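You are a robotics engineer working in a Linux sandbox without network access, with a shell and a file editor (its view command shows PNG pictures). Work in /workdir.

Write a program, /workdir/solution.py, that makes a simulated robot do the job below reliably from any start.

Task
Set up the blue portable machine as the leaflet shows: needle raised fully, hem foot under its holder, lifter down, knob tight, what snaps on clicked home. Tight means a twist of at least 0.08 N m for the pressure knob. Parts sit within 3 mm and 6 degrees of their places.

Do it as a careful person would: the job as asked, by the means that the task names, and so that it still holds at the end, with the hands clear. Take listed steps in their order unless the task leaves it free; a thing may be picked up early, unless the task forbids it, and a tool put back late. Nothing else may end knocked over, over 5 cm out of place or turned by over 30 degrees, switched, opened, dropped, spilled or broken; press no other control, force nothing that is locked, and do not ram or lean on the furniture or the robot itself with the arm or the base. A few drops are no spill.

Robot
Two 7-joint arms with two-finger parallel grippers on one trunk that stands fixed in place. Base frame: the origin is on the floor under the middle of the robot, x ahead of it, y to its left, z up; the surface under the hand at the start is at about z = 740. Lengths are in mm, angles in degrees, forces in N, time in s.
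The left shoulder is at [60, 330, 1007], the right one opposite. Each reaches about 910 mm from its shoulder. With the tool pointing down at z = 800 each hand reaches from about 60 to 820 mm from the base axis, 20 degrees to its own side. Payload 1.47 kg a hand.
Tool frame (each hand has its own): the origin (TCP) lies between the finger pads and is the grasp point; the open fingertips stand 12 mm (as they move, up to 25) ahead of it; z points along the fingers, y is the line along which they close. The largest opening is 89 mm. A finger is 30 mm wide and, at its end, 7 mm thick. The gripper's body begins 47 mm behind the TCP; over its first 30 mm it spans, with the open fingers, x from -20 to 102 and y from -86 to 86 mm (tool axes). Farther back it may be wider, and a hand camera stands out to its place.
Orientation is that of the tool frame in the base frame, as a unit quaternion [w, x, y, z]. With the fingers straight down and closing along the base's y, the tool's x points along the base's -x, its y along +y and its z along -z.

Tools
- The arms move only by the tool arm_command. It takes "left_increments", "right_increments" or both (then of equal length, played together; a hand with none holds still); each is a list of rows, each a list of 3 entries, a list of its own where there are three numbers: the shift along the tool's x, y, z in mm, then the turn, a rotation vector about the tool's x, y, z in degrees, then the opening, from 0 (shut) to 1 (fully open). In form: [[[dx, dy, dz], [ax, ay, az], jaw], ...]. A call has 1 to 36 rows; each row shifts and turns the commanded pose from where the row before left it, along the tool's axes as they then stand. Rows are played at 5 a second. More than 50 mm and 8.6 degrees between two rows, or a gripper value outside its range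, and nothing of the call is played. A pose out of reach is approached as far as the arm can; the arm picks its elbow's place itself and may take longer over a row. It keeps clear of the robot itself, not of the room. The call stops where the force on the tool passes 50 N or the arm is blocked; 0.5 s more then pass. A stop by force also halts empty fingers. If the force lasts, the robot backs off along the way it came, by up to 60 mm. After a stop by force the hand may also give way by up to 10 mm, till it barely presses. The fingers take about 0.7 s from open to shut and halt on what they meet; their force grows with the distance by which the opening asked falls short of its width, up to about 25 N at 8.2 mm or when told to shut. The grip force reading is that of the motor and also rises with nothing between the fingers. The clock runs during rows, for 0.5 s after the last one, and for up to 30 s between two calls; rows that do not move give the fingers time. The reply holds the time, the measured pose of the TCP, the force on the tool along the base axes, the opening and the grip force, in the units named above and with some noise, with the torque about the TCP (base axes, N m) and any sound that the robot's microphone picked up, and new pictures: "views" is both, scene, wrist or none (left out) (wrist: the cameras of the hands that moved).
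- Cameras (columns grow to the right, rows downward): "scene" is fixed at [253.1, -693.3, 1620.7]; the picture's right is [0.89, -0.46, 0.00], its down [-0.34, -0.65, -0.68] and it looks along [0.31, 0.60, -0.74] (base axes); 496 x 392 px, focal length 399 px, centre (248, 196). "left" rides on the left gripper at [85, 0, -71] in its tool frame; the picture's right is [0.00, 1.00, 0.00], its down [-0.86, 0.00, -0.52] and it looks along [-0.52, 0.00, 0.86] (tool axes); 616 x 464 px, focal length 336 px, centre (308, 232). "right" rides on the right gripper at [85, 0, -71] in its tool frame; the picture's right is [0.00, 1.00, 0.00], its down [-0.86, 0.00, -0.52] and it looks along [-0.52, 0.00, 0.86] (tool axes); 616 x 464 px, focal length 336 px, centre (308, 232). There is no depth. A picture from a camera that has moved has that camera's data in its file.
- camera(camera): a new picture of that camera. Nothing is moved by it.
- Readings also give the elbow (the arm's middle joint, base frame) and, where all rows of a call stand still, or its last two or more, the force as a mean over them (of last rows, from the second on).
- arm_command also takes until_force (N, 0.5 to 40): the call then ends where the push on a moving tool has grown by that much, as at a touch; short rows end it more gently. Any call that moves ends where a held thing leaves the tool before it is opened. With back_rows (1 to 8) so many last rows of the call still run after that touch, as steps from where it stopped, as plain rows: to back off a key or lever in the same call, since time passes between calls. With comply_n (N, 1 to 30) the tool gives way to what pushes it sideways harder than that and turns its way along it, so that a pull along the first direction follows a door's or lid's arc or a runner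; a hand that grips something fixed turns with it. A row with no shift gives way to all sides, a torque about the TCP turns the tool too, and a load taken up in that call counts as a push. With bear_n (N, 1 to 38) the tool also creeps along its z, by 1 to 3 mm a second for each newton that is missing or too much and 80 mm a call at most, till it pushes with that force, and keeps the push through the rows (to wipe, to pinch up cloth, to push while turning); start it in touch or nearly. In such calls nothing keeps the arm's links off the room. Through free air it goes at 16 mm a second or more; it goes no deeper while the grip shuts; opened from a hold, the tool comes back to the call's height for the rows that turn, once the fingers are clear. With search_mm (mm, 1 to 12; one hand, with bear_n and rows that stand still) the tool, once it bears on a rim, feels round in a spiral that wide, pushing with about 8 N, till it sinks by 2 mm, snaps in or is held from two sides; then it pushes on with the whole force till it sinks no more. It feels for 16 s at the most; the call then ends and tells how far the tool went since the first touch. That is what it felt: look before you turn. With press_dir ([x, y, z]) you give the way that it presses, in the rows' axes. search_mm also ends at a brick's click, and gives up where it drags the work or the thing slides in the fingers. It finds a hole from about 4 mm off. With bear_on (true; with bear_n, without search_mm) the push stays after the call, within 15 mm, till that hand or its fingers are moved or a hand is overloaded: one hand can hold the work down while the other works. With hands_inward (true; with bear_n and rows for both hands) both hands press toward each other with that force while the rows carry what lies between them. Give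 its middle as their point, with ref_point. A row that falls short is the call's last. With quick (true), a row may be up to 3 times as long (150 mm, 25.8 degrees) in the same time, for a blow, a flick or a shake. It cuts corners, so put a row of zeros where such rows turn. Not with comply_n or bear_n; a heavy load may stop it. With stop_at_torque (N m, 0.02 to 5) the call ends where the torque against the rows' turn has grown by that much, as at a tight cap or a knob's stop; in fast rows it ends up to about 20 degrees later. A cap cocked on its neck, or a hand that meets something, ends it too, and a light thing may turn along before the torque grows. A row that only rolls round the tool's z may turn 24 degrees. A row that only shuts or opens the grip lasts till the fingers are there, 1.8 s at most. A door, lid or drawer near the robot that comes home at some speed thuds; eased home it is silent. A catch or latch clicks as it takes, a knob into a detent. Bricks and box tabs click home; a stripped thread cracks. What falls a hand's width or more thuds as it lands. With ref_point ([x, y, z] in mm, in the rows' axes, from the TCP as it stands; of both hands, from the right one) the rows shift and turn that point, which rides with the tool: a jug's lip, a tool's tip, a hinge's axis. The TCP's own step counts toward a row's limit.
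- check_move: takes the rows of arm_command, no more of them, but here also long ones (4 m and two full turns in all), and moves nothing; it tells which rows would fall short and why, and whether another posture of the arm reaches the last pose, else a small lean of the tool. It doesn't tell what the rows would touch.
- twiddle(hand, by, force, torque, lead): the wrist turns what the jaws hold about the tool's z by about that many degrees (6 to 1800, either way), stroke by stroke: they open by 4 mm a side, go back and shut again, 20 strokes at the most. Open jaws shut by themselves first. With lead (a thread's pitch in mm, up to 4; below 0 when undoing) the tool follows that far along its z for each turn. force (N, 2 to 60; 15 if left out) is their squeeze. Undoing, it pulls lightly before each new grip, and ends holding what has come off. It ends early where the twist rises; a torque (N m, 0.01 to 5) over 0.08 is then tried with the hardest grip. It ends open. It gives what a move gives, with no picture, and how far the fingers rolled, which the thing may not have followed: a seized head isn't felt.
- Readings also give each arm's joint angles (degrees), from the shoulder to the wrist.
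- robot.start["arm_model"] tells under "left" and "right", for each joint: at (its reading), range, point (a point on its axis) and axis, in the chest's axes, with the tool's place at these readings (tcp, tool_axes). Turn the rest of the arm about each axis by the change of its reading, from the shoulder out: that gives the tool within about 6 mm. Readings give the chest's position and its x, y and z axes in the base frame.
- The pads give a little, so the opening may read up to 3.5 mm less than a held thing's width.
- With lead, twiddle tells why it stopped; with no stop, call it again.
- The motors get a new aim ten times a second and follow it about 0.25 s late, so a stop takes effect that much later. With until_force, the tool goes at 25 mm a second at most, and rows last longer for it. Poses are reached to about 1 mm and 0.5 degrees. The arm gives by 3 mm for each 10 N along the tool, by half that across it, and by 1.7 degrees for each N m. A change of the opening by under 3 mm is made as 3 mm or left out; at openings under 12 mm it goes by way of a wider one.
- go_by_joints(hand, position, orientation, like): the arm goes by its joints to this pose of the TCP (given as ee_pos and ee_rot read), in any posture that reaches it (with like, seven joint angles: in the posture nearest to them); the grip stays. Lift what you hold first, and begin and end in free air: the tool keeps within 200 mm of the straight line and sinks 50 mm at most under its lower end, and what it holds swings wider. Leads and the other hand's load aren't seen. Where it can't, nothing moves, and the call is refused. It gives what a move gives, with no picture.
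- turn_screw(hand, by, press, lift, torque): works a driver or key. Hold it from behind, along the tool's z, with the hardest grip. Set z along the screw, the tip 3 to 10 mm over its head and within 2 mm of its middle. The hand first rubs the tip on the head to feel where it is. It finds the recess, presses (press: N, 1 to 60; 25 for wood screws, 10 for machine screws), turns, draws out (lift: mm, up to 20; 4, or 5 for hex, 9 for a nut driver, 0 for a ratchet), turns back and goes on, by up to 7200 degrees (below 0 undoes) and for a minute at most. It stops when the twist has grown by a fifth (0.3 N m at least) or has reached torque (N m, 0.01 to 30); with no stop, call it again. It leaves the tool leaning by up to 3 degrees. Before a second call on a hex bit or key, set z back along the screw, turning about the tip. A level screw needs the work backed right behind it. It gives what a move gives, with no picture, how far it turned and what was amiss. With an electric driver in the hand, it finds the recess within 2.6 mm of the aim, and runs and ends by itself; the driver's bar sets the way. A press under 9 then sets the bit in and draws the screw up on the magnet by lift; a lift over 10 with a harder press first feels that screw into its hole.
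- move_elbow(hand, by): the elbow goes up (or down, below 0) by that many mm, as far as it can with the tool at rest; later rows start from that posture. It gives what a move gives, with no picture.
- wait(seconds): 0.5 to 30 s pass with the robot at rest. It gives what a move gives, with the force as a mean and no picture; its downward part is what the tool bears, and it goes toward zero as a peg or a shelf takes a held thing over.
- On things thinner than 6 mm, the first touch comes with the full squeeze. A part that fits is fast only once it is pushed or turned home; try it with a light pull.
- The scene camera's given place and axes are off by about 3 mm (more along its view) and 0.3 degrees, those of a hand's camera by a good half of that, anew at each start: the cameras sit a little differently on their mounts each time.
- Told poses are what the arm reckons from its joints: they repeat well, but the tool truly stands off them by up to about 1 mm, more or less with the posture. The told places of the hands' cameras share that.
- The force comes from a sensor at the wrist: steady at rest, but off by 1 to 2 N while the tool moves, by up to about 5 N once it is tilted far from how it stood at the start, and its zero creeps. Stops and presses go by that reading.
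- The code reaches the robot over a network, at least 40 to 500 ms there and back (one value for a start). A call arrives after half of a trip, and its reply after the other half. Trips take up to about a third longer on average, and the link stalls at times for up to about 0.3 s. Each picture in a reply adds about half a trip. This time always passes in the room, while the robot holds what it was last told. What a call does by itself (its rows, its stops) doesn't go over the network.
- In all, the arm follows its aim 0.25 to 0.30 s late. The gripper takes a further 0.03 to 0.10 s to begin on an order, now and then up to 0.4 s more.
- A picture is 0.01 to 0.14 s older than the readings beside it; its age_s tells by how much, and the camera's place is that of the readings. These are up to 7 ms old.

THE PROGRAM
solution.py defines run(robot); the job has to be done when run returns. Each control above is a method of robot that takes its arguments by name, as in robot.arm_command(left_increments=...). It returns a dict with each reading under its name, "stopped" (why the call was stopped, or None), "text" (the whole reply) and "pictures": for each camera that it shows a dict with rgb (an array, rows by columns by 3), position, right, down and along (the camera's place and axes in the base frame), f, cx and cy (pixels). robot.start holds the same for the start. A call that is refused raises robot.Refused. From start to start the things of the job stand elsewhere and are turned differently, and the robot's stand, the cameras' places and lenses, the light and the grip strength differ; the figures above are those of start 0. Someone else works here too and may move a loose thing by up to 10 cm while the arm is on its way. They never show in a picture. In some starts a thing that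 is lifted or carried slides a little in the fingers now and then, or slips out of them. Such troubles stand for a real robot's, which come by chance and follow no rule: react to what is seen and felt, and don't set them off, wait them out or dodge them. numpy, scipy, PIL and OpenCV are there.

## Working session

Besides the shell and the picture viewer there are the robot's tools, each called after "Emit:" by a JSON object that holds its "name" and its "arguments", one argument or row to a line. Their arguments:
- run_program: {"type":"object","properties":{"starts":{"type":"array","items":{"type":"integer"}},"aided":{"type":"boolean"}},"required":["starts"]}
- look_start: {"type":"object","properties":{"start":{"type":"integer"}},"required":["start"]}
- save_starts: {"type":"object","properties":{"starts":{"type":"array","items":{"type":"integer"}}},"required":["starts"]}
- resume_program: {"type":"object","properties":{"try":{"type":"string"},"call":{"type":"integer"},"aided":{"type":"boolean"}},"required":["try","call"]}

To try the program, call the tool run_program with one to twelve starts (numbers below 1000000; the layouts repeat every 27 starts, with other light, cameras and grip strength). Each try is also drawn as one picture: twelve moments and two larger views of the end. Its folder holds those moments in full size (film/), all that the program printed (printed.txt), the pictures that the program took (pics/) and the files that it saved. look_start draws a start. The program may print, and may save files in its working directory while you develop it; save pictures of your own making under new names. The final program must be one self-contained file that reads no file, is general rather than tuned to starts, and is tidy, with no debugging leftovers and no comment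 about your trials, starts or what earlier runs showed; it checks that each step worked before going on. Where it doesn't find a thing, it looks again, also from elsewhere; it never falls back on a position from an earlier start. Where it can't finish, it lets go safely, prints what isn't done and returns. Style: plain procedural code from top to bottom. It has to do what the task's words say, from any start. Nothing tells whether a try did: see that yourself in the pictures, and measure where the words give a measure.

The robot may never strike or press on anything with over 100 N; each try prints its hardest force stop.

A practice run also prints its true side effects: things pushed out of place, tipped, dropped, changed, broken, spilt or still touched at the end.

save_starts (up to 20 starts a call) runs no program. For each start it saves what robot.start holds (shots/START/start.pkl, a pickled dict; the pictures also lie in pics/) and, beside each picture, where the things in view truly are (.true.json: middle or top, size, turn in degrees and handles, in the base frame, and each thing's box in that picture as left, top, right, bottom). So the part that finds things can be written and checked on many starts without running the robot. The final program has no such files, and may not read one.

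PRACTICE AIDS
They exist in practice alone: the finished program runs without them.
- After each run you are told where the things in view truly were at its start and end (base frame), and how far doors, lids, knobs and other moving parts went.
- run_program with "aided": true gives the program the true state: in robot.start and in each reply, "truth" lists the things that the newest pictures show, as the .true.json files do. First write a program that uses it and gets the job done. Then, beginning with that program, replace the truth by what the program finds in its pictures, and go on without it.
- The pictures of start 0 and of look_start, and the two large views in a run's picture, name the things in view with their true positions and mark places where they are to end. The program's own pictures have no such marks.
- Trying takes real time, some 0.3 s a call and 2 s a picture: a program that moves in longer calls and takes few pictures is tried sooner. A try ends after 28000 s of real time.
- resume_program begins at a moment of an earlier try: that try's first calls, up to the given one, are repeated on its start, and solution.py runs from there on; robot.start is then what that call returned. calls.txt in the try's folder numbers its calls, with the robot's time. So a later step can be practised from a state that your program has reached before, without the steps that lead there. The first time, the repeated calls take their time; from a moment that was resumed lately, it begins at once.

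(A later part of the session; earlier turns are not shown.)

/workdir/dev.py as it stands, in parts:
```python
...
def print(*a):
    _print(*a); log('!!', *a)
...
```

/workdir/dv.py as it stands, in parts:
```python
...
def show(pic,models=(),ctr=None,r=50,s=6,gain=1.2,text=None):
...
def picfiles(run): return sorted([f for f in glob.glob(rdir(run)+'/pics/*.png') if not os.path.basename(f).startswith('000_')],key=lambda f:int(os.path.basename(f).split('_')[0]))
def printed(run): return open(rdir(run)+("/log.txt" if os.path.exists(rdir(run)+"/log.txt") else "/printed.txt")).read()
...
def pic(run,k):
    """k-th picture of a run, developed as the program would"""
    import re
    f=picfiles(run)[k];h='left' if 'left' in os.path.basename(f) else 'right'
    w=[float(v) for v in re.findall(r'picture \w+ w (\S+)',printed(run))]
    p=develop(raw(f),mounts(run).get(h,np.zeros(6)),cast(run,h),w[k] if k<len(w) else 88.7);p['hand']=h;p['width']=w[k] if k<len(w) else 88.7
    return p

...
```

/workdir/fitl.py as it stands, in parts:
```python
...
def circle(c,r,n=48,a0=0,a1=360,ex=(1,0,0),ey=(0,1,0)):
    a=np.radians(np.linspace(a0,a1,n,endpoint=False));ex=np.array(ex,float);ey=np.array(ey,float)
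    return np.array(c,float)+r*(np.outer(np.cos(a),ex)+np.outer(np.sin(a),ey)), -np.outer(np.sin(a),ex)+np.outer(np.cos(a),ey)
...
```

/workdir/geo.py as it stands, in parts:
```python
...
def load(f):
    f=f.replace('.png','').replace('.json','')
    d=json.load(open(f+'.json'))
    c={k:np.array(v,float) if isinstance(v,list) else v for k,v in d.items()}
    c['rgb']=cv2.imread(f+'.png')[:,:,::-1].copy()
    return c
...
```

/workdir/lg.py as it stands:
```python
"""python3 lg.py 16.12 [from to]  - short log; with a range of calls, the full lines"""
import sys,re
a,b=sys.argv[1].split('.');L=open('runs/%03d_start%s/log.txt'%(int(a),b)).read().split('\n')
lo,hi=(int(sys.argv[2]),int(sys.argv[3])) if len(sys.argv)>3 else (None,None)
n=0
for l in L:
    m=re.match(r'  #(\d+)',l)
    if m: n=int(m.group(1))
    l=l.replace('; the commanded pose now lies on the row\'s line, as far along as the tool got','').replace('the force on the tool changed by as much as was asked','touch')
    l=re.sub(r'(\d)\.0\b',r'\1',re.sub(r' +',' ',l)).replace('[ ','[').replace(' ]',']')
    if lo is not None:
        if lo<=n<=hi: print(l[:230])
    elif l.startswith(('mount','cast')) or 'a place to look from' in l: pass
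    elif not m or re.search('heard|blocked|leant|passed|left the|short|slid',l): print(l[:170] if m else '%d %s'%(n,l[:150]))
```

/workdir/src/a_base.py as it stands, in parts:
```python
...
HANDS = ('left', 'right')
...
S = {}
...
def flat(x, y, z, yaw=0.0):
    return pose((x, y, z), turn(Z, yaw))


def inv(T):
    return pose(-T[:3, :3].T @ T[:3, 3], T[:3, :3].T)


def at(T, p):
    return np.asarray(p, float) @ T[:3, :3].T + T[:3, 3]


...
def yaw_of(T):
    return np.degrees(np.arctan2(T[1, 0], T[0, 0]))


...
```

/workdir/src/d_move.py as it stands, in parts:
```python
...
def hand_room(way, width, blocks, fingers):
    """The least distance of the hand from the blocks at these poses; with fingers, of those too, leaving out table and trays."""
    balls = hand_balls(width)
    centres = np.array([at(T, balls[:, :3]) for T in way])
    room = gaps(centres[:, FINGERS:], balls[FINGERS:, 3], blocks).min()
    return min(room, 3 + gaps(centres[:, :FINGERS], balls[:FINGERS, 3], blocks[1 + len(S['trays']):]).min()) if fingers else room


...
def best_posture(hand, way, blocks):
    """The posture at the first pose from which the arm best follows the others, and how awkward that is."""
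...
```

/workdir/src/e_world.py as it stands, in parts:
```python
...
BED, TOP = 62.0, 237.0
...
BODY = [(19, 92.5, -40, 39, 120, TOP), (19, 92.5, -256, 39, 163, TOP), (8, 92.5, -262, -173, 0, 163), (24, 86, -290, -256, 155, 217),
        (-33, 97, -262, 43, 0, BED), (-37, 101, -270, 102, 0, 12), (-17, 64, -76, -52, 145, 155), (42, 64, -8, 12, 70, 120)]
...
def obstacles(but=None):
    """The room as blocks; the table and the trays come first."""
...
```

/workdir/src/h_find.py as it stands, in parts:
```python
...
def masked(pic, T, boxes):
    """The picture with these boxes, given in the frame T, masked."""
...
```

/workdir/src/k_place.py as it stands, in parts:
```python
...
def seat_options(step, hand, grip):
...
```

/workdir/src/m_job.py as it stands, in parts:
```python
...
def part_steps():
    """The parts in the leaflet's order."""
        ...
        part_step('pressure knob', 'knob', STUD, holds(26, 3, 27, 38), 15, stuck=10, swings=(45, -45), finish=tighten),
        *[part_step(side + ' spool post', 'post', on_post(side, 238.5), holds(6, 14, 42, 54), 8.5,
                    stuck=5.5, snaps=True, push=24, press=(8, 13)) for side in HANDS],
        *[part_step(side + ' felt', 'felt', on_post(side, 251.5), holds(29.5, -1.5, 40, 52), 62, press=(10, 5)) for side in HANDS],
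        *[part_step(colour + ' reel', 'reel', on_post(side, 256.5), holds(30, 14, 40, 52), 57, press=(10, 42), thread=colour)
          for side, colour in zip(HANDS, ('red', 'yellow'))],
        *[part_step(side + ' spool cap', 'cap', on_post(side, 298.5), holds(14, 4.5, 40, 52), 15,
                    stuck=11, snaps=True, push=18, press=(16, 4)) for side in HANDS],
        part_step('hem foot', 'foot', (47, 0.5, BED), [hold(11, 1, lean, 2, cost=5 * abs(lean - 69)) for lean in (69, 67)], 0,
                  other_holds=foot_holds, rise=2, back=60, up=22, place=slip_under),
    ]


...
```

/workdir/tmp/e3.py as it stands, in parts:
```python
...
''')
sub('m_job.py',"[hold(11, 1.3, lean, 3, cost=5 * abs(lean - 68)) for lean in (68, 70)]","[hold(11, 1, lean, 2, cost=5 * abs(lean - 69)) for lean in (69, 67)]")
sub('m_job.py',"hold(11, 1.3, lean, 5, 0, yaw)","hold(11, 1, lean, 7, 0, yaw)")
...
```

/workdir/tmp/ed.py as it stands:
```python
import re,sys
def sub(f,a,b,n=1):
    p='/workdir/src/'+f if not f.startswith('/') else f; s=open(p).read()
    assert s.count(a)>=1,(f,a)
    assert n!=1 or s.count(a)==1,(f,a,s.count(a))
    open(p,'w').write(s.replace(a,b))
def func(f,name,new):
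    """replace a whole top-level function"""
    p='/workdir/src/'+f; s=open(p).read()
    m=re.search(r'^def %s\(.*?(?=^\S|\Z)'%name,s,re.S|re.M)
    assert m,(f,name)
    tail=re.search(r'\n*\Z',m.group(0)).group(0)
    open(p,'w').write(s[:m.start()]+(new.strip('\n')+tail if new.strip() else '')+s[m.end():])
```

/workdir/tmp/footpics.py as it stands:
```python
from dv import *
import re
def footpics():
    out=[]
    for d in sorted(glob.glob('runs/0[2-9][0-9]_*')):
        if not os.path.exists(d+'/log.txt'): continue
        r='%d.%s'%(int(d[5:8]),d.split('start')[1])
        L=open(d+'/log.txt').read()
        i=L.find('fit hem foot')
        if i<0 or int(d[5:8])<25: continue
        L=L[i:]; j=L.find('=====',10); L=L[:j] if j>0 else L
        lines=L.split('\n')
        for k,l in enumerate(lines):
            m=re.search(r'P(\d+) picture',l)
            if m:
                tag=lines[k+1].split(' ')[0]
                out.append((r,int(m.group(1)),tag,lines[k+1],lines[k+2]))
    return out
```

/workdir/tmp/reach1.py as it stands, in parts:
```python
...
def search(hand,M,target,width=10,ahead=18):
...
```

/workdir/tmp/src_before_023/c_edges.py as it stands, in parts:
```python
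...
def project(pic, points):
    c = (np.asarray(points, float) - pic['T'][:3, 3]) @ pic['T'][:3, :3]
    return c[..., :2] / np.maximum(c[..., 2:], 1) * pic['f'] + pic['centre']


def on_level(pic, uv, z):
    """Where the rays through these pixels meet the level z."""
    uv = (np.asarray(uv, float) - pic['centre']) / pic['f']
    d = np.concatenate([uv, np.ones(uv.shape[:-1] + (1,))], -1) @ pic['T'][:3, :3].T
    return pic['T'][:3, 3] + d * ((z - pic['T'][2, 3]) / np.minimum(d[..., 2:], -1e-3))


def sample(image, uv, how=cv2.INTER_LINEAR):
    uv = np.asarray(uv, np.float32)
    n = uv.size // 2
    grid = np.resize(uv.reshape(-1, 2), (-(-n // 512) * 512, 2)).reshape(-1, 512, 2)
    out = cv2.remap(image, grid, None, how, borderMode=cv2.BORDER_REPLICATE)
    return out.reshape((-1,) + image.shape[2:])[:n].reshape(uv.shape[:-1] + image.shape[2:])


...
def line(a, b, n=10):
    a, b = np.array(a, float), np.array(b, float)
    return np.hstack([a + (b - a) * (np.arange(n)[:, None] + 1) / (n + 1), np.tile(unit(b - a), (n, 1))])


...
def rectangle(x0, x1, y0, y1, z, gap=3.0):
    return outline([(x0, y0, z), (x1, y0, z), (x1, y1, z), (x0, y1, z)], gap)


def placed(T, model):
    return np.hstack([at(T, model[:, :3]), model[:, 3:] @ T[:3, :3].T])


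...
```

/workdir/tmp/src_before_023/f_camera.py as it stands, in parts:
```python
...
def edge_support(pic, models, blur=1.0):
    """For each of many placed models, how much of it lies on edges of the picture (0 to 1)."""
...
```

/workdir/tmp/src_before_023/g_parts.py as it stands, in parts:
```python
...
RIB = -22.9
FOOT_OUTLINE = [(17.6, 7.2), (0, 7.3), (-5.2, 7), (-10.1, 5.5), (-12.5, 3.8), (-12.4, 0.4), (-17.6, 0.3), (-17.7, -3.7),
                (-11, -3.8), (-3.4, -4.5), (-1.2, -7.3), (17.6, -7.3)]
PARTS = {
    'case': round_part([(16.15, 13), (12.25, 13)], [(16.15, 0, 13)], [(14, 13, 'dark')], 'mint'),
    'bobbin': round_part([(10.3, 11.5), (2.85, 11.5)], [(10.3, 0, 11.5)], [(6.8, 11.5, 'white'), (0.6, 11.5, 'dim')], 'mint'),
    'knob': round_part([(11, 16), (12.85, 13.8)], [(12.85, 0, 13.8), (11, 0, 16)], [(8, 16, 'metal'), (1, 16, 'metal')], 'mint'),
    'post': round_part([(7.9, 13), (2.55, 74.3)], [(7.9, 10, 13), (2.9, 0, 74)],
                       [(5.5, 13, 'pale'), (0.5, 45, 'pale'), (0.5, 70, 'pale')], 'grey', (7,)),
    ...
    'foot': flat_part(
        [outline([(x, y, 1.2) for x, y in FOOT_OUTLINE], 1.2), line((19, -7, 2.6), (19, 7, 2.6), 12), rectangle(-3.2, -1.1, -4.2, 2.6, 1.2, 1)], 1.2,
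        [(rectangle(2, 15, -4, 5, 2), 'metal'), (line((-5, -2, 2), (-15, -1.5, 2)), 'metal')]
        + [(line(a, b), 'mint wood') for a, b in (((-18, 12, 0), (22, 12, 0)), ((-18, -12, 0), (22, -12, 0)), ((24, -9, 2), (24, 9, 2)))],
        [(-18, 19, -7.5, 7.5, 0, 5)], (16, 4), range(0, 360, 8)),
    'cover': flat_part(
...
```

View /workdir/tmp/o.png

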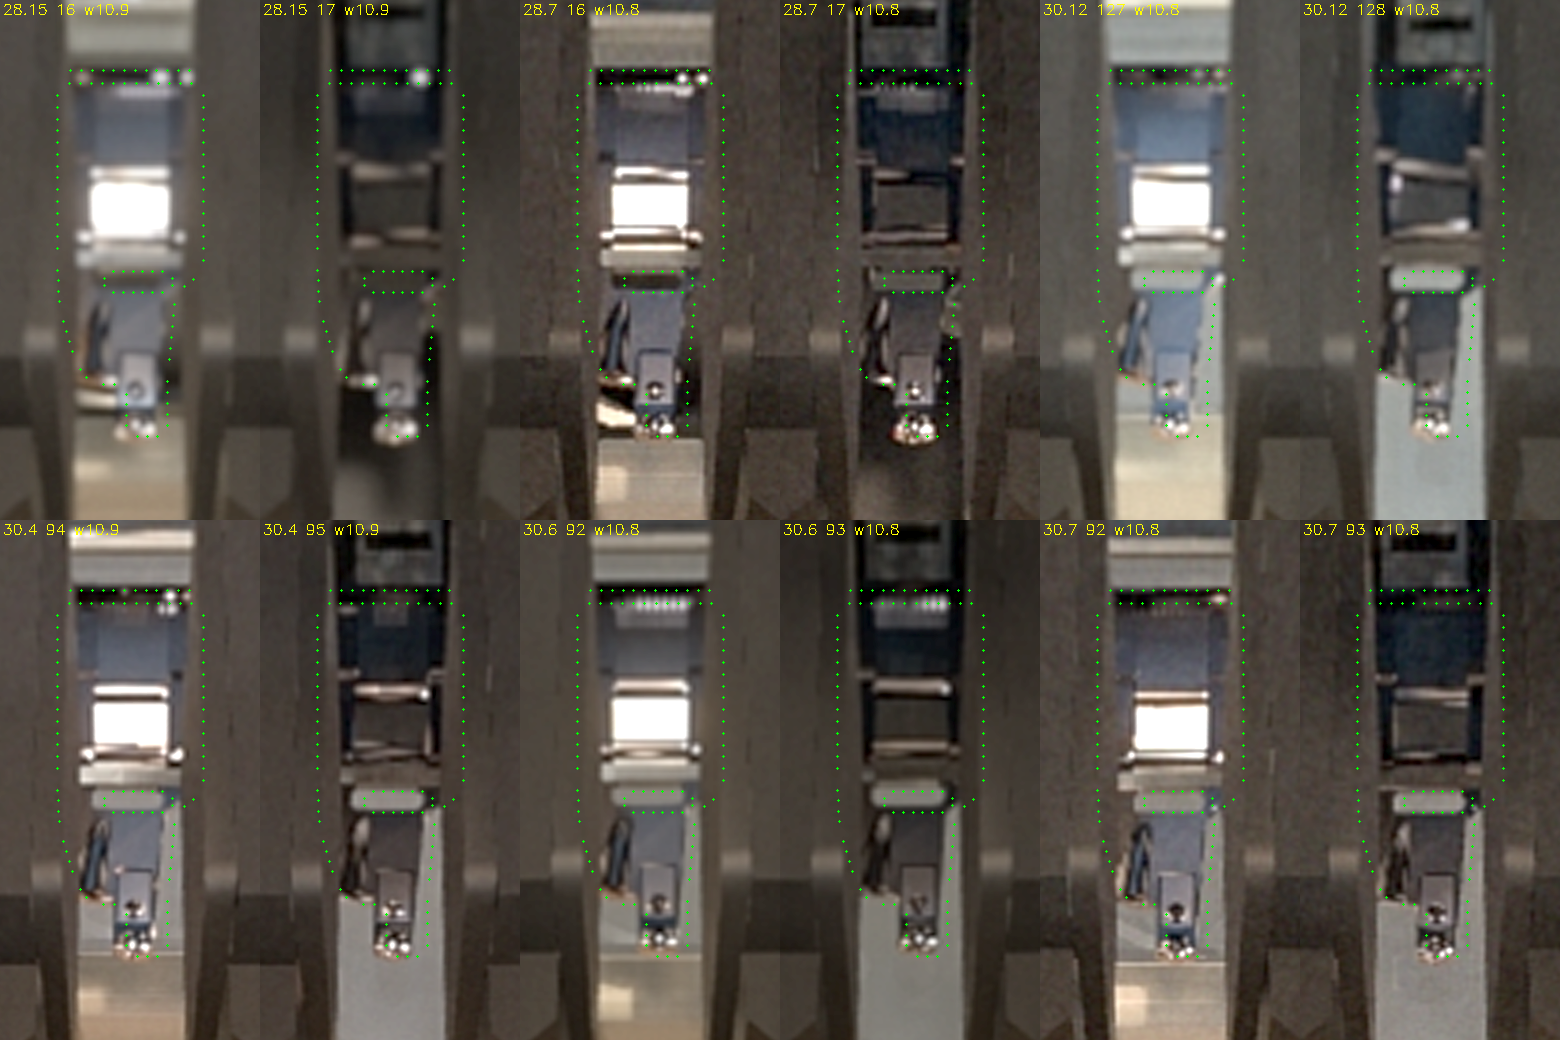

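```bash
cd /workdir && cat >> tmp/footpics.py <<'E'
def machine_at(r,k):
    L=printed(r); L=L[:L.find('P%d picture'%k)]
    m=re.findall(r'marks .* M \[(.*)\] (\S+)',L)[-1]
    return flat(*map(float,m[0].split()),float(m[1]))
def rect(p,P,models=(),z=1.2,hx=26,hy=13,text=''):
    xs=np.arange(hx,-hx,-0.1); ys=np.arange(hy,-hy,-0.1)
    grid=np.stack(np.broadcast_arrays(xs[:,None],ys[None,:],z),-1)
    im=sample(p['rgb'],project(p,at(P,grid)),cv2.INTER_CUBIC)[:,:,::-1]
    im=np.clip(255*(im/255.*1.3)**0.75,0,255).astype(np.uint8).copy()
    for m in models:
        for x,y,_ in at(inv(P),on_level(p,project(p,m[:,:3]),P[2,3]+z)): cv2.circle(im,(int((hy-y)*10),int((hx-x)*10)),1,(0,255,0),-1)
    cv2.putText(im,text,(2,14),0,0.5,(0,255,255),1)
    return im
def sheet(ims,n):
    while len(ims)%n: ims.append(0*ims[0])
    cv2.imwrite('tmp/o.png',np.vstack([np.hstack(ims[i:i+n]) for i in range(0,len(ims),n)]))
E
python3 - <<'E'
exec(open('tmp/footpics.py').read())
ims=[];ims2=[]
for o in footpics():
    if o[2]=='inspect':
        p=pic(o[0],o[1]); P=machine_at(o[0],o[1])@flat(47,0,BED)
        ims.append(rect(p,P,[placed(P@flat(0,0.7,0),PARTS['foot']['edges'])],text=o[0]))
        # second look in the tray/table
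for o in footpics():
    if o[2]=='locate' and o[0] in ('30.4','30.6','30.12','30.7','28.15','28.7') :
        v=np.array(re.search(r'\[(.*)\]',o[3]).group(1).split(),float)
        p=pic(o[0],o[1]); P=flat(*v[:3],v[5])
        if np.degrees(np.arccos(-p['tool'][2,2]))>60: ims2.append(rect(p,P,[placed(P,PARTS['foot']['edges'])],text=o[0]))
sheet(ims+ims2,6)
E
```

```text
(no output)
```

View /workdir/tmp/o.png

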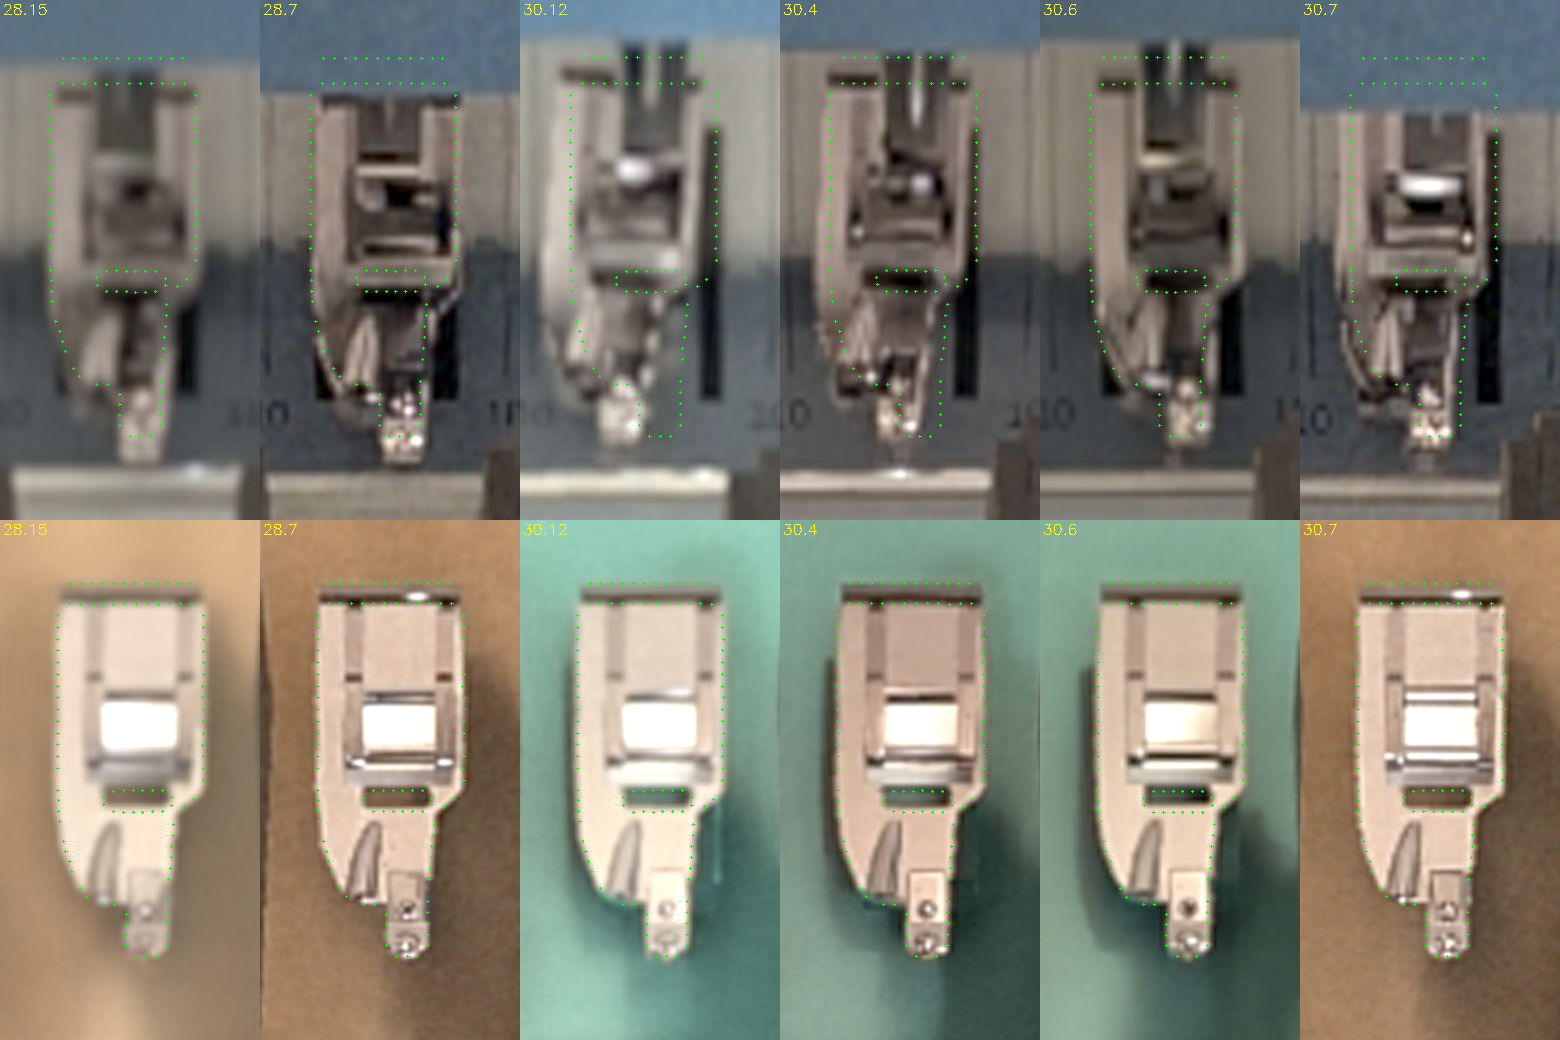

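```bash
cd /workdir && grep -n "notice" runs/030_start12/log.txt | head -5 | cut -c1-600; python3 - <<'E'
from dv import *
S.update(pickle.load(open('runs/030_start12/state_0023.pkl','rb')))
for t in S['things']: print(t['kind'],at(inv(S['machine']),t['T'][:3,3]),round(yaw_of(t['T'])),round(t['score'],2))
st=part_steps()[0]
for h in HANDS:
    o=seat_options(st,h,st['holds'][0])[0]
    b=obstacles()
    print(h,hand_room(o['way'],o['width'],b,False),[ (k,round(hand_room(o['way'],o['width'],[x],False))) for k,x in enumerate(b) if hand_room(o['way'],o['width'],[x],False)<12], best_posture(h,o['way'],b))
E
```

```text
18:notice 5.9s bobbin(593,216,744|0 0.99 ) extension(447,-29,740|-156 0.98) bobbin(533,214,743|0 0.94 ) felt(601,-369,749|0 0.71) case(600,284,744|0 0.64) knob(646,201,744|0 0.63) foot(524,285,756|1 0.60) cover(424,197,740|-32 0.50) post(484,11,746|0 0.46) post(783,118,747|0 0.43)
24:notice 4.1s bobbin(592,217,745|0 0.99 red) bobbin(532,215,745|0 0.97 ) extension(445,-28,740|-156 0.94) cover(423,199,740|-33 0.80)
30:notice 4.0s cap(661,-368,748|0 0.90) cap(658,-432,748|0 0.88) felt(600,-366,749|0 0.86) reel(723,-370,747|0 0.82 red) reel(721,-435,747|0 0.82 yellow) felt(598,-432,747|0 0.81)
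36:notice 4.1s bobbin(533,217,746|0 0.94 ) bobbin(593,218,745|0 0.93 red) foot(525,286,758|2 0.78) case(599,289,749|0 0.75) cover(424,199,738|-32 0.72) knob(645,204,744|0 0.67)
43:notice 0.9s bobbin(532,216,744|0 0.99 ) bobbin(592,219,745|0 0.97 red) case(600,288,743|0 0.88) knob(645,203,744|0 0.64)
bobbin [-60.   181.7    6.49] 0 0.94
bobbin [ -0.41 183.54   5.  ] 0 0.93
foot [-68.85 251.52  18.17] 2 0.78
case [  5.86 254.     9.01] 0 0.75
cover [-169.73  164.25   -1.42] -33 0.72
knob [ 51.98 168.91   4.36] 0 0.67
cap [  67.87 -403.79    8.72] 0 0.9
cap [  65.82 -467.73    8.07] 0 0.88
felt [   7.37 -402.07    9.39] 0 0.86
reel [ 130.08 -406.09    7.87] 0 0.82
reel [ 128.16 -470.15    7.59] 0 0.82
felt [   5.09 -467.52    7.97] 0 0.81
extension [-147.8   -64.45    0.45] -156 0.94
post [-109.6   -23.76    6.89] 0 0.46
post [189.4   83.72   7.33] 0 0.43
left -0.5758737471228876 [(18, 6), (20, 11), (45, -1)] (array([ 60.63,  31.17,  -6.98, 124.2 ,  76.95, -38.18, -30.  ]), np.float64(21.394571834159265))
right -0.5758737471228876 [(18, 6), (20, 11), (45, -1)] (array([ 20.97,  24.19,  26.51, 119.36, -99.92,  42.48, 126.  ]), np.float64(37.81401262613822))
```

```bash
cd /workdir && for r in 30.4 30.6 30.7 30.12; do echo $r; python3 lg.py $r | grep "=====\|!!\|fitted\|FITTED\|pressed\|blocked\|leant\|passed\|left the\|mark " | awk '/=====/{printf "\n%s", $0; next}{printf " || %s", $0}' | sed 's/===== fit//; s/call [0-9]* //; s/cpu [0-9]*//; s/fitted [a-z ]*//; s/clicks/c/' | cut -c1-220; done
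```

```text
30.4

23  bobbin case t 45  || 60 [0.8 0.4 0. -0. 0.4 -0.] c 0
60  wound bobbin t 91  || 93 [-0.1 0.4 -0.4 -0.1 0. 0.] c 0
93  hook cover t 128  ||  #114 t158 l [298.1 187.6 854.8] F [-0.1 -0.1 -0.4] tz -0.00 w 0 travel stopped (left hand): the held thing left the tool || 114 begin_at the place of the hook cover 0.6s stopped (left hand): the
180  bed extension t 273  || 233 [0.1 0.5 0.9 0.5 -1.7 0.1] c 1
233  empty bobbin t 348  || 274 [-0. -0.2 0.5 0. -0. -0.] c 2
274  pressure knob t 406  || 419 [0.2 0.1 1.7 0.1 0.1 -0.] c 2
419  left spool post t 684  || 457 [0.2 0.3 0.3 0.2 -0.3 -0.] c 3
457  right spool post t 735  || 502 [0.1 0.4 0.4 -0. -0.3 0.] c 4
502  left felt t 797  || 539 [0.5 0.1 -0.1 0. 0. 0.] c 4
539  right felt t 850  || 572 [0.1 -0. 0.1 0. -0. -0.] c 4
572  red reel t 893  || 611 [0.7 -0.1 1.3 -0. 0.4 -0.] c 4
611  yellow reel t 948  || 643 [0.4 0.5 1. -0.1 0.2 -0.] c 4
643  left spool cap t 988  || 683 [-0.3 -0.1 1.7 0.4 -0.9 0.] c 5
683  right spool cap t 1040  || 721 [-0.3 0.1 1.6 0.3 -0.6 -0.] c 6
721 ===== raise_needle t 1088  || 730 mark 330.8122008480569 || 736 mark 9.670350284679115 || 742 mark 52.18475618413945 || 748 mark 99.37827810146314 || 753 mark 89.56609757519992
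754  hem foot t 1131  || 790 [0.1 1.4 3.2 0. -0. -0.8] c 6
790 ===== lower_lifter t 1176 
812 ===== END t 1211 
30.6

23  bobbin case t 45  || 58 [0. -0.6 -0.2 0.1 0.3 0.] c 0
58  wound bobbin t 95  || 89 [-0.6 -0.8 1. 0.1 -0.4 -0.] c 0
89  hook cover t 134  || 166 pressed 28 || 168 [-0.2 -0.2 2.3 -0.7 -1.5 -0.2] c 1
168  bed extension t 268  || 219 [0.3 0.5 -0.1 0.4 -0. -0.2] c 1
219  empty bobbin t 347  || 259 [-0.1 -0.2 0.7 0. -0.1 -0.] c 2
259  pressure knob t 405  || 428 [1. 0.2 1.5 0.2 0.4 -0.] c 2
428  left spool post t 755  || 472 pressed 28 || 474 [0.1 -0.3 0.5 -0.1 -0.3 -0.] c 3
474  right spool post t 822  || 512 [0.3 -0. 0.2 0. -0.2 0.] c 4
512  left felt t 873  || 543 [-0.7 -0.1 -0.4 -0. -0.2 0.] c 4
543  right felt t 922  || 573 [-1. -0. 0.5 0. -0.1 0.] c 4
573  red reel t 968  || 611 [0.5 0.5 1. -0. 0.3 -0.] c 4
611  yellow reel t 1022  || 649 [0.3 0.5 0.4 -0.1 0.2 -0.] c 4
649  left spool cap t 1082  || 687 [0.1 -0.6 1.7 0.6 -0.7 0.] c 5
687  right spool cap t 1136  || 727 [0.1 0. 1.3 0.3 -0.5 -0.] c 6
727 ===== raise_needle t 1193  || 736 mark 331.6796731900072 || 742 mark 9.501651225860954 || 748 mark 51.99286913065453 || 754 mark 100.89371151964787 || 759 mark 90.26507992587358
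760  hem foot t 1241  || 801 [-0.7 -0.4 0.7 -0. 0.2 1.1] c 6
801 ===== lower_lifter t 1299 
825 ===== END t 1340 
30.7

24  bobbin case t 42  || 59 [0.2 0.2 -0.1 -0. 0.5 0.] c 0
59  wound bobbin t 87  || 91 [-0.2 0.4 0.4 -0.1 -0.2 -0.] c 0
91  hook cover t 124  || 128 pressed 28 || 130 [0.3 -0.1 1.3 0.6 1. -0.] c 1
130  bed extension t 170  || 183 [-0.3 0.5 0.7 0.8 -1.6 0.] c 1
183  empty bobbin t 246  || 219 [0.2 0.1 0.6 -0. 0. -0.] c 2
219  pressure knob t 297  || 372 [-0.1 -0. 1.8 0.2 0.1 -0.] c 2
372  left spool post t 586  || 418 pressed 28 || 420 [0.2 -0.1 0.3 0.2 -0.1 0.] c 3
420  right spool post t 649  || 460 [-0. -0.1 0.5 0.1 -0.2 -0.] c 4
460  left felt t 699  || 498 [-0.5 0.6 -0. -0. -0.1 -0.] c 4
498  right felt t 750  || 535 [0.4 -0.2 0.3 0. -0. -0.] c 4
535  red reel t 797  || 566 [0.7 -0.3 1.5 0.1 0.3 -0.] c 4
566  yellow reel t 838  || 603 [0.3 -0. 1.2 0. 0.2 0.] c 4
603  left spool cap t 886  || 642 [-0. -0.1 1.3 0.4 -0.7 0.] c 5
642  right spool cap t 933  || 682 [-0. 0.4 1.2 0.5 -0.9 -0.] c 6
682 ===== raise_needle t 981  || 691 mark 333.9438670851924 || 697 mark 10.839440654203877 || 703 mark 52.59125189402828 || 709 mark 99.21969222922628 || 714 mark 88.9715660051519
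715  hem foot t 1024  || 791 [-0.4 1.2 -0.3 0. -0.1 0.7] c 6
791 ===== lower_lifter t 1125 
814 ===== END t 1161 
30.12

23  bobbin case t 43  || 135 !! Trying again: the bobbin case cannot be gripped as it has to be || 257 !! Trying again: the bobbin case cannot be gripped as it has to be || 279 [0.7 0.4 0.2 -0.1 0.5 0.] c 0
279  wound bobbin t 460  || 310 [-0.4 0.4 1.8 -0. -0.4 -0.] c 0
310  hook cover t 493  || 358 pressed 28 || 360 [0.3 -0. 1.1 0.6 0.9 0.] c 1
360  bed extension t 564  || 437 [0.2 0.4 1.1 0.5 -1.6 0.] c 1
437  empty bobbin t 674  || 485 pressed 28 || 487 [-0.4 0.2 2. -0.1 -0.2 -0.] c 2
487  pressure knob t 740  || 643 [-0.3 0.1 2. 0.2 0. -0.] c 2
643  left spool post t 1034  || 649 !! Trying again: the left spool post is not where it was seen || 704 [0.1 -0.1 0.7 0.2 -0.4 -0.] c 3
704  right spool post t 1125  || 750 [-0.1 0.1 0.6 0.1 -0.4 -0.] c 4
750  left felt t 1188  || 790 [0.3 0. -0.2 0. 0.1 0.] c 4
790  right felt t 1241  || 828 [0.6 0. 0.1 0. 0.1 0.] c 4
828  red reel t 1291  || 865 [0.3 -0.3 1.4 0.1 0. -0.] c 4
865  yellow reel t 1338  || 896 [-0.1 -0.3 0.8 0.1 -0.1 -0.] c 4
896  left spool cap t 1379  || 935 [-0.3 -0.5 2.3 0.2 -0.6 -0.] c 5
935  right spool cap t 1425  || 980 pressed 28 || 982 [-0.8 -0.4 3. 0.3 -0.4 0.] c 6
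982 ===== raise_needle t 1484  || 991 mark 332.5802151148025 || 997 mark 12.648356668475685 || 1003 mark 56.54492065450519 || 1009 mark 100.12034780828658 || 1014 mark 88.74153307416852
1015  hem foot t 1526  || 1056 [0. -0.7 2.8 0. 0.2 3.1] c 6
1056 ===== lower_lifter t 1579 
1081 ===== END t 1618 
```

```bash
cd /workdir && python3 - <<'E'
exec(open('tmp/footpics.py').read())
ims=[]
for r in ('28.7','28.15','30.4','30.6','30.7','30.12'):
    n=len(picfiles(r))
    print(r,'raise_needle' in printed(r))
    for k in (n-2,n-1):
        p=pic(r,k); M=machine_at(r,k)
        c=project(p,at(M,(47,0,80)))
        ims.append(show(p,ctr=c,r=32,s=4,gain=1.5,text='%s %d'%(r,k)))
sheet(ims[::2]+ims[1::2],6)
E
```

```text
28.7 True
28.15 True
30.4 True
30.6 True
30.7 True
30.12 True
```

View /workdir/tmp/o.png

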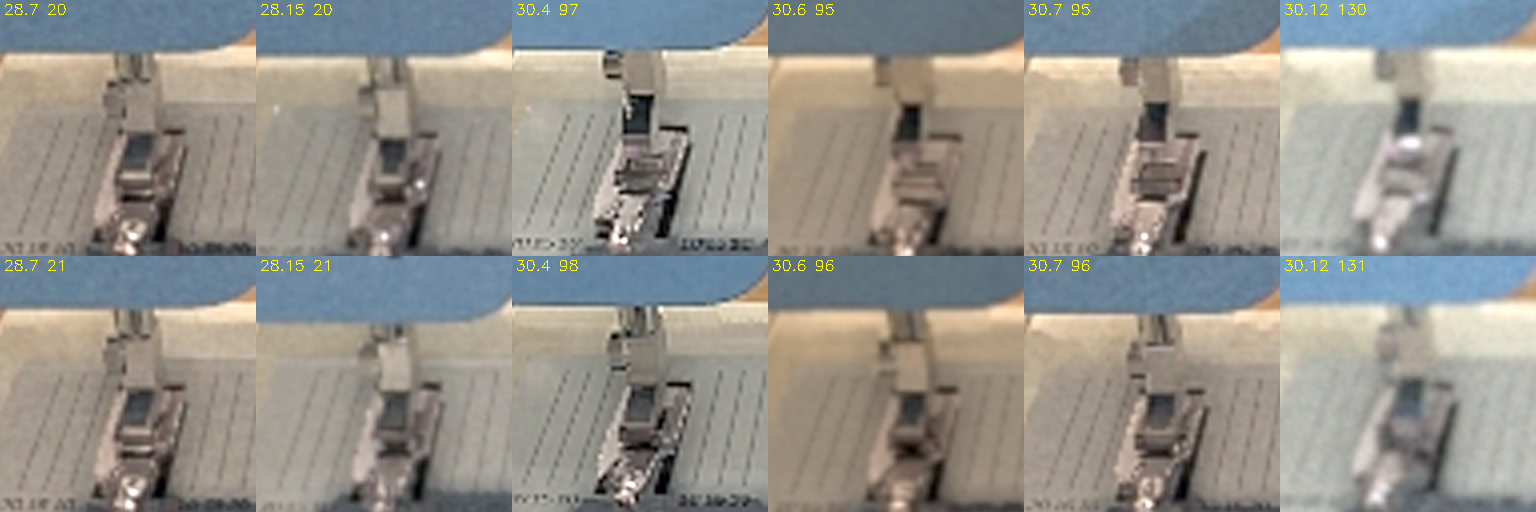

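```bash
cd /workdir && python3 - <<'E'
import sys; sys.path.insert(0,'tmp')
from ed import *
sub('g_parts.py',"""FOOT_OUTLINE = [(17.6, 7.2), (0, 7.3), (-5.2, 7), (-10.1, 5.5), (-12.5, 3.8), (-12.4, 0.4), (-17.6, 0.3), (-17.7, -3.7),
                (-11, -3.8), (-3.4, -4.5), (-1.2, -7.3), (17.6, -7.3)]""",
"""FOOT_OUTLINE = [(17.6, 7.9), (0, 8.2), (-5.2, 7.9), (-10.1, 6.5), (-12.5, 4.8), (-12.4, 1.4), (-17.6, 1.4), (-17.7, -2.6),
                (-11, -2.8), (-3.4, -3.6), (-1.2, -6.4), (17.6, -6.6)]""")
sub('g_parts.py',"line((19, -7, 2.6), (19, 7, 2.6), 12), rectangle(-3.2, -1.1, -4.2, 2.6, 1.2, 1)]","line((19, -6.3, 2.6), (19, 7.7, 2.6), 12), rectangle(-3.2, -1.1, -3.3, 3.4, 1.2, 1)]")
sub('g_parts.py',"(rectangle(2, 15, -4, 5, 2), 'metal'), (line((-5, -2, 2), (-15, -1.5, 2)), 'metal')","(rectangle(2, 15, -3, 6, 2), 'metal'), (line((-5, -1, 2), (-15, -0.5, 2)), 'metal')")
sub('g_parts.py',"(((-18, 12, 0), (22, 12, 0)), ((-18, -12, 0), (22, -12, 0)), ((24, -9, 2), (24, 9, 2)))","(((-18, 13, 0), (22, 13, 0)), ((-18, -11, 0), (22, -11, 0)), ((24, -8, 2), (24, 10, 2)))")
sub('g_parts.py',"[(-18, 19, -7.5, 7.5, 0, 5)]","[(-18, 19, -6.6, 8, 0, 5)]")
sub('m_job.py',"(47, 0.5, BED)","(47, 0, BED)")
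E
python3 - <<'E'
exec(open('tmp/footpics.py').read())
import time
ims=[]
E=PARTS['foot']['edges']
for o in footpics():
    if o[2]=='inspect':
        p=pic(o[0],o[1]); M=machine_at(o[0],o[1]); P=M@flat(47,0,BED)
        p=masked(p,M,BODY[:1])
        g=[(x,y,0,a) for x in np.arange(-6,4.1,0.5) for y in np.arange(-5,5.1,0.5) for a in range(-10,11,2)]
        t=time.time()
        ms=np.array([placed(P@flat(*v),E) for v in g])
        for blur in (0.7,1.0,1.5):
            s=edge_support(p,ms,blur)
            k=np.argsort(-s)
            far=[j for j in k if abs(g[j][1]-g[k[0]][1])>1.2][0]
            print(o[0],blur,np.array(g[k[0]]),'%.2f'%s[k[0]],np.array(g[far]),'%.2f'%s[far], '%.1f'%(time.time()-t))
            if blur==1.0: best=ms[k[0]]
        ims.append(rect(p,P,[best],text=o[0]))
sheet(ims,6)
E
for r in 30.4 30.6 30.7; do python3 lg.py $r 0 9999| sed -n '/= lower_lifter/,$p' | grep until | cut -c1-140; done
```

```text
28.15 0.7 [-2.  0.  0.  4.] 0.44 [-1.5 -2.   0.  -6. ] 0.37 0.2
28.15 1.0 [-1.5  0.   0.   4. ] 0.47 [-1.5 -2.   0.  -6. ] 0.41 0.3
28.15 1.5 [-1.5  0.   0.   4. ] 0.46 [-2. -2.  0. -8.] 0.43 0.4
28.7 0.7 [-3.5 -0.5  0.   2. ] 0.48 [-1.5 -2.5  0.  -6. ] 0.40 0.2
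28.7 1.0 [-4.  -0.5  0.   2. ] 0.51 [-2.  -2.5  0.  -8. ] 0.41 0.3
28.7 1.5 [-2.  -0.5  0.   2. ] 0.51 [-2. -2.  0. -6.] 0.42 0.4
30.12 0.7 [-0.5  3.   0.  -2. ] 0.57 [-0.5 -1.   0.   2. ] 0.49 0.2
30.12 1.0 [-0.5  3.   0.  -2. ] 0.60 [-0.5 -1.   0.   2. ] 0.50 0.3
30.12 1.5 [-0.5  2.5  0.  -2. ] 0.58 [-0.5 -0.5  0.   0. ] 0.54 0.4
30.4 0.7 [0. 1. 0. 0.] 0.57 [0.  2.5 0.  2. ] 0.42 0.2
30.4 1.0 [ 0.  1.  0. -2.] 0.57 [-2.5 -1.5  0.   2. ] 0.46 0.3
30.4 1.5 [-0.5  1.5  0.   4. ] 0.51 [-3.5 -0.5  0.  -4. ] 0.49 0.4
30.6 0.7 [-0.5 -0.5  0.   4. ] 0.57 [-0.5 -2.5  0.  -4. ] 0.39 0.2
30.6 1.0 [-0.5 -0.5  0.   4. ] 0.60 [-0.5 -2.5  0.  -4. ] 0.43 0.3
30.6 1.5 [-0.5 -0.5  0.   4. ] 0.56 [-0.5 -2.5  0.  -4. ] 0.44 0.4
30.7 0.7 [-1.  1.  0.  2.] 0.52 [-1.  -0.5  0.  -4. ] 0.46 0.2
30.7 1.0 [-1.  1.  0.  2.] 0.52 [-1.  -0.5  0.  -4. ] 0.49 0.3
30.7 1.5 [-4. -1.  0. -2.] 0.50 [-1.  1.  0.  2.] 0.49 0.4
 #800 t1194 l [571.2 -29.7 908.7] F [-0.2 0. -1.2] tz 0.02 w 0 until_force=15 
 #801 t1195 l [572. -28.9 898.4] F [-0.1 0.2 -0.1] tz 0.02 w 0 until_force=15 
 #802 t1196 l [573.3 -28.7 889.8] F [-0.4 -0.1 -0.6] tz 0.02 w 0 until_force=15 
 #803 t1198 l [575.4 -30. 882.9] F [-0.5 0.2 -0.3] tz 0.02 w 0 until_force=15 
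 #804 t1199 l [579.9 -28.7 875.8] F [-0.5 -0.1 -1.] tz 0.02 w 0 until_force=15 heard: click
 #805 t1200 l [583.7 -29.5 867.7] F [-0.3 0.2 -0.9] tz 0.02 w 0 until_force=15 
 #806 t1201 l [589.4 -28.6 860.9] F [-0.4 0.1 -1.2] tz 0.02 w 0 until_force=15 
 #813 t1321 l [572.2 -28.7 907.9] F [-2.6 0.7 -1.4] tz 0.02 w 0 until_force=15 
 #814 t1323 l [572.1 -28.1 898.9] F [-2.3 0.5 -0.8] tz 0.01 w 0 until_force=15 
 #815 t1324 l [573.1 -28.1 891.] F [-2.8 0.4 -1.] tz 0.02 w 0 until_force=15 
 #816 t1325 l [576.1 -28.9 882.4] F [-2.8 0.4 -0.9] tz 0.02 w 0 until_force=15 
 #817 t1327 l [579.5 -27.6 875.6] F [-2.3 0.3 -1.3] tz 0.01 w 0 until_force=15 heard: click
 #818 t1328 l [583. -28.9 867.5] F [-2.7 0.5 -1.2] tz 0.01 w 0 until_force=15 
 #819 t1329 l [589.9 -28.2 860.7] F [-2.5 0.4 -1.1] tz 0.02 w 0 until_force=15 
 #802 t1143 l [571.9 -29.8 907.2] F [-3.1 1.6 0.7] tz 0.02 w 0 until_force=15 
 #803 t1144 l [573.2 -29.5 898.3] F [-3.5 2. 1.6] tz 0.02 w 0 until_force=15 
 #804 t1146 l [573.8 -29.1 891.4] F [-3.4 1.4 1.1] tz 0.01 w 0 until_force=15 
 #805 t1147 l [576.6 -29.4 881.9] F [-3.4 1.7 0.8] tz 0.02 w 0 until_force=15 
 #806 t1148 l [580.2 -29.4 875.4] F [-3.1 1.9 0.9] tz 0.01 w 0 until_force=15 heard: click
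 #807 t1149 l [585.2 -29.6 868.2] F [-3.1 2.1 0.6] tz 0.02 w 0 until_force=15 
 #808 t1151 l [590.5 -29.6 861.3] F [-3.4 1.6 0.6] tz 0.01 w 0 until_force=15 
```

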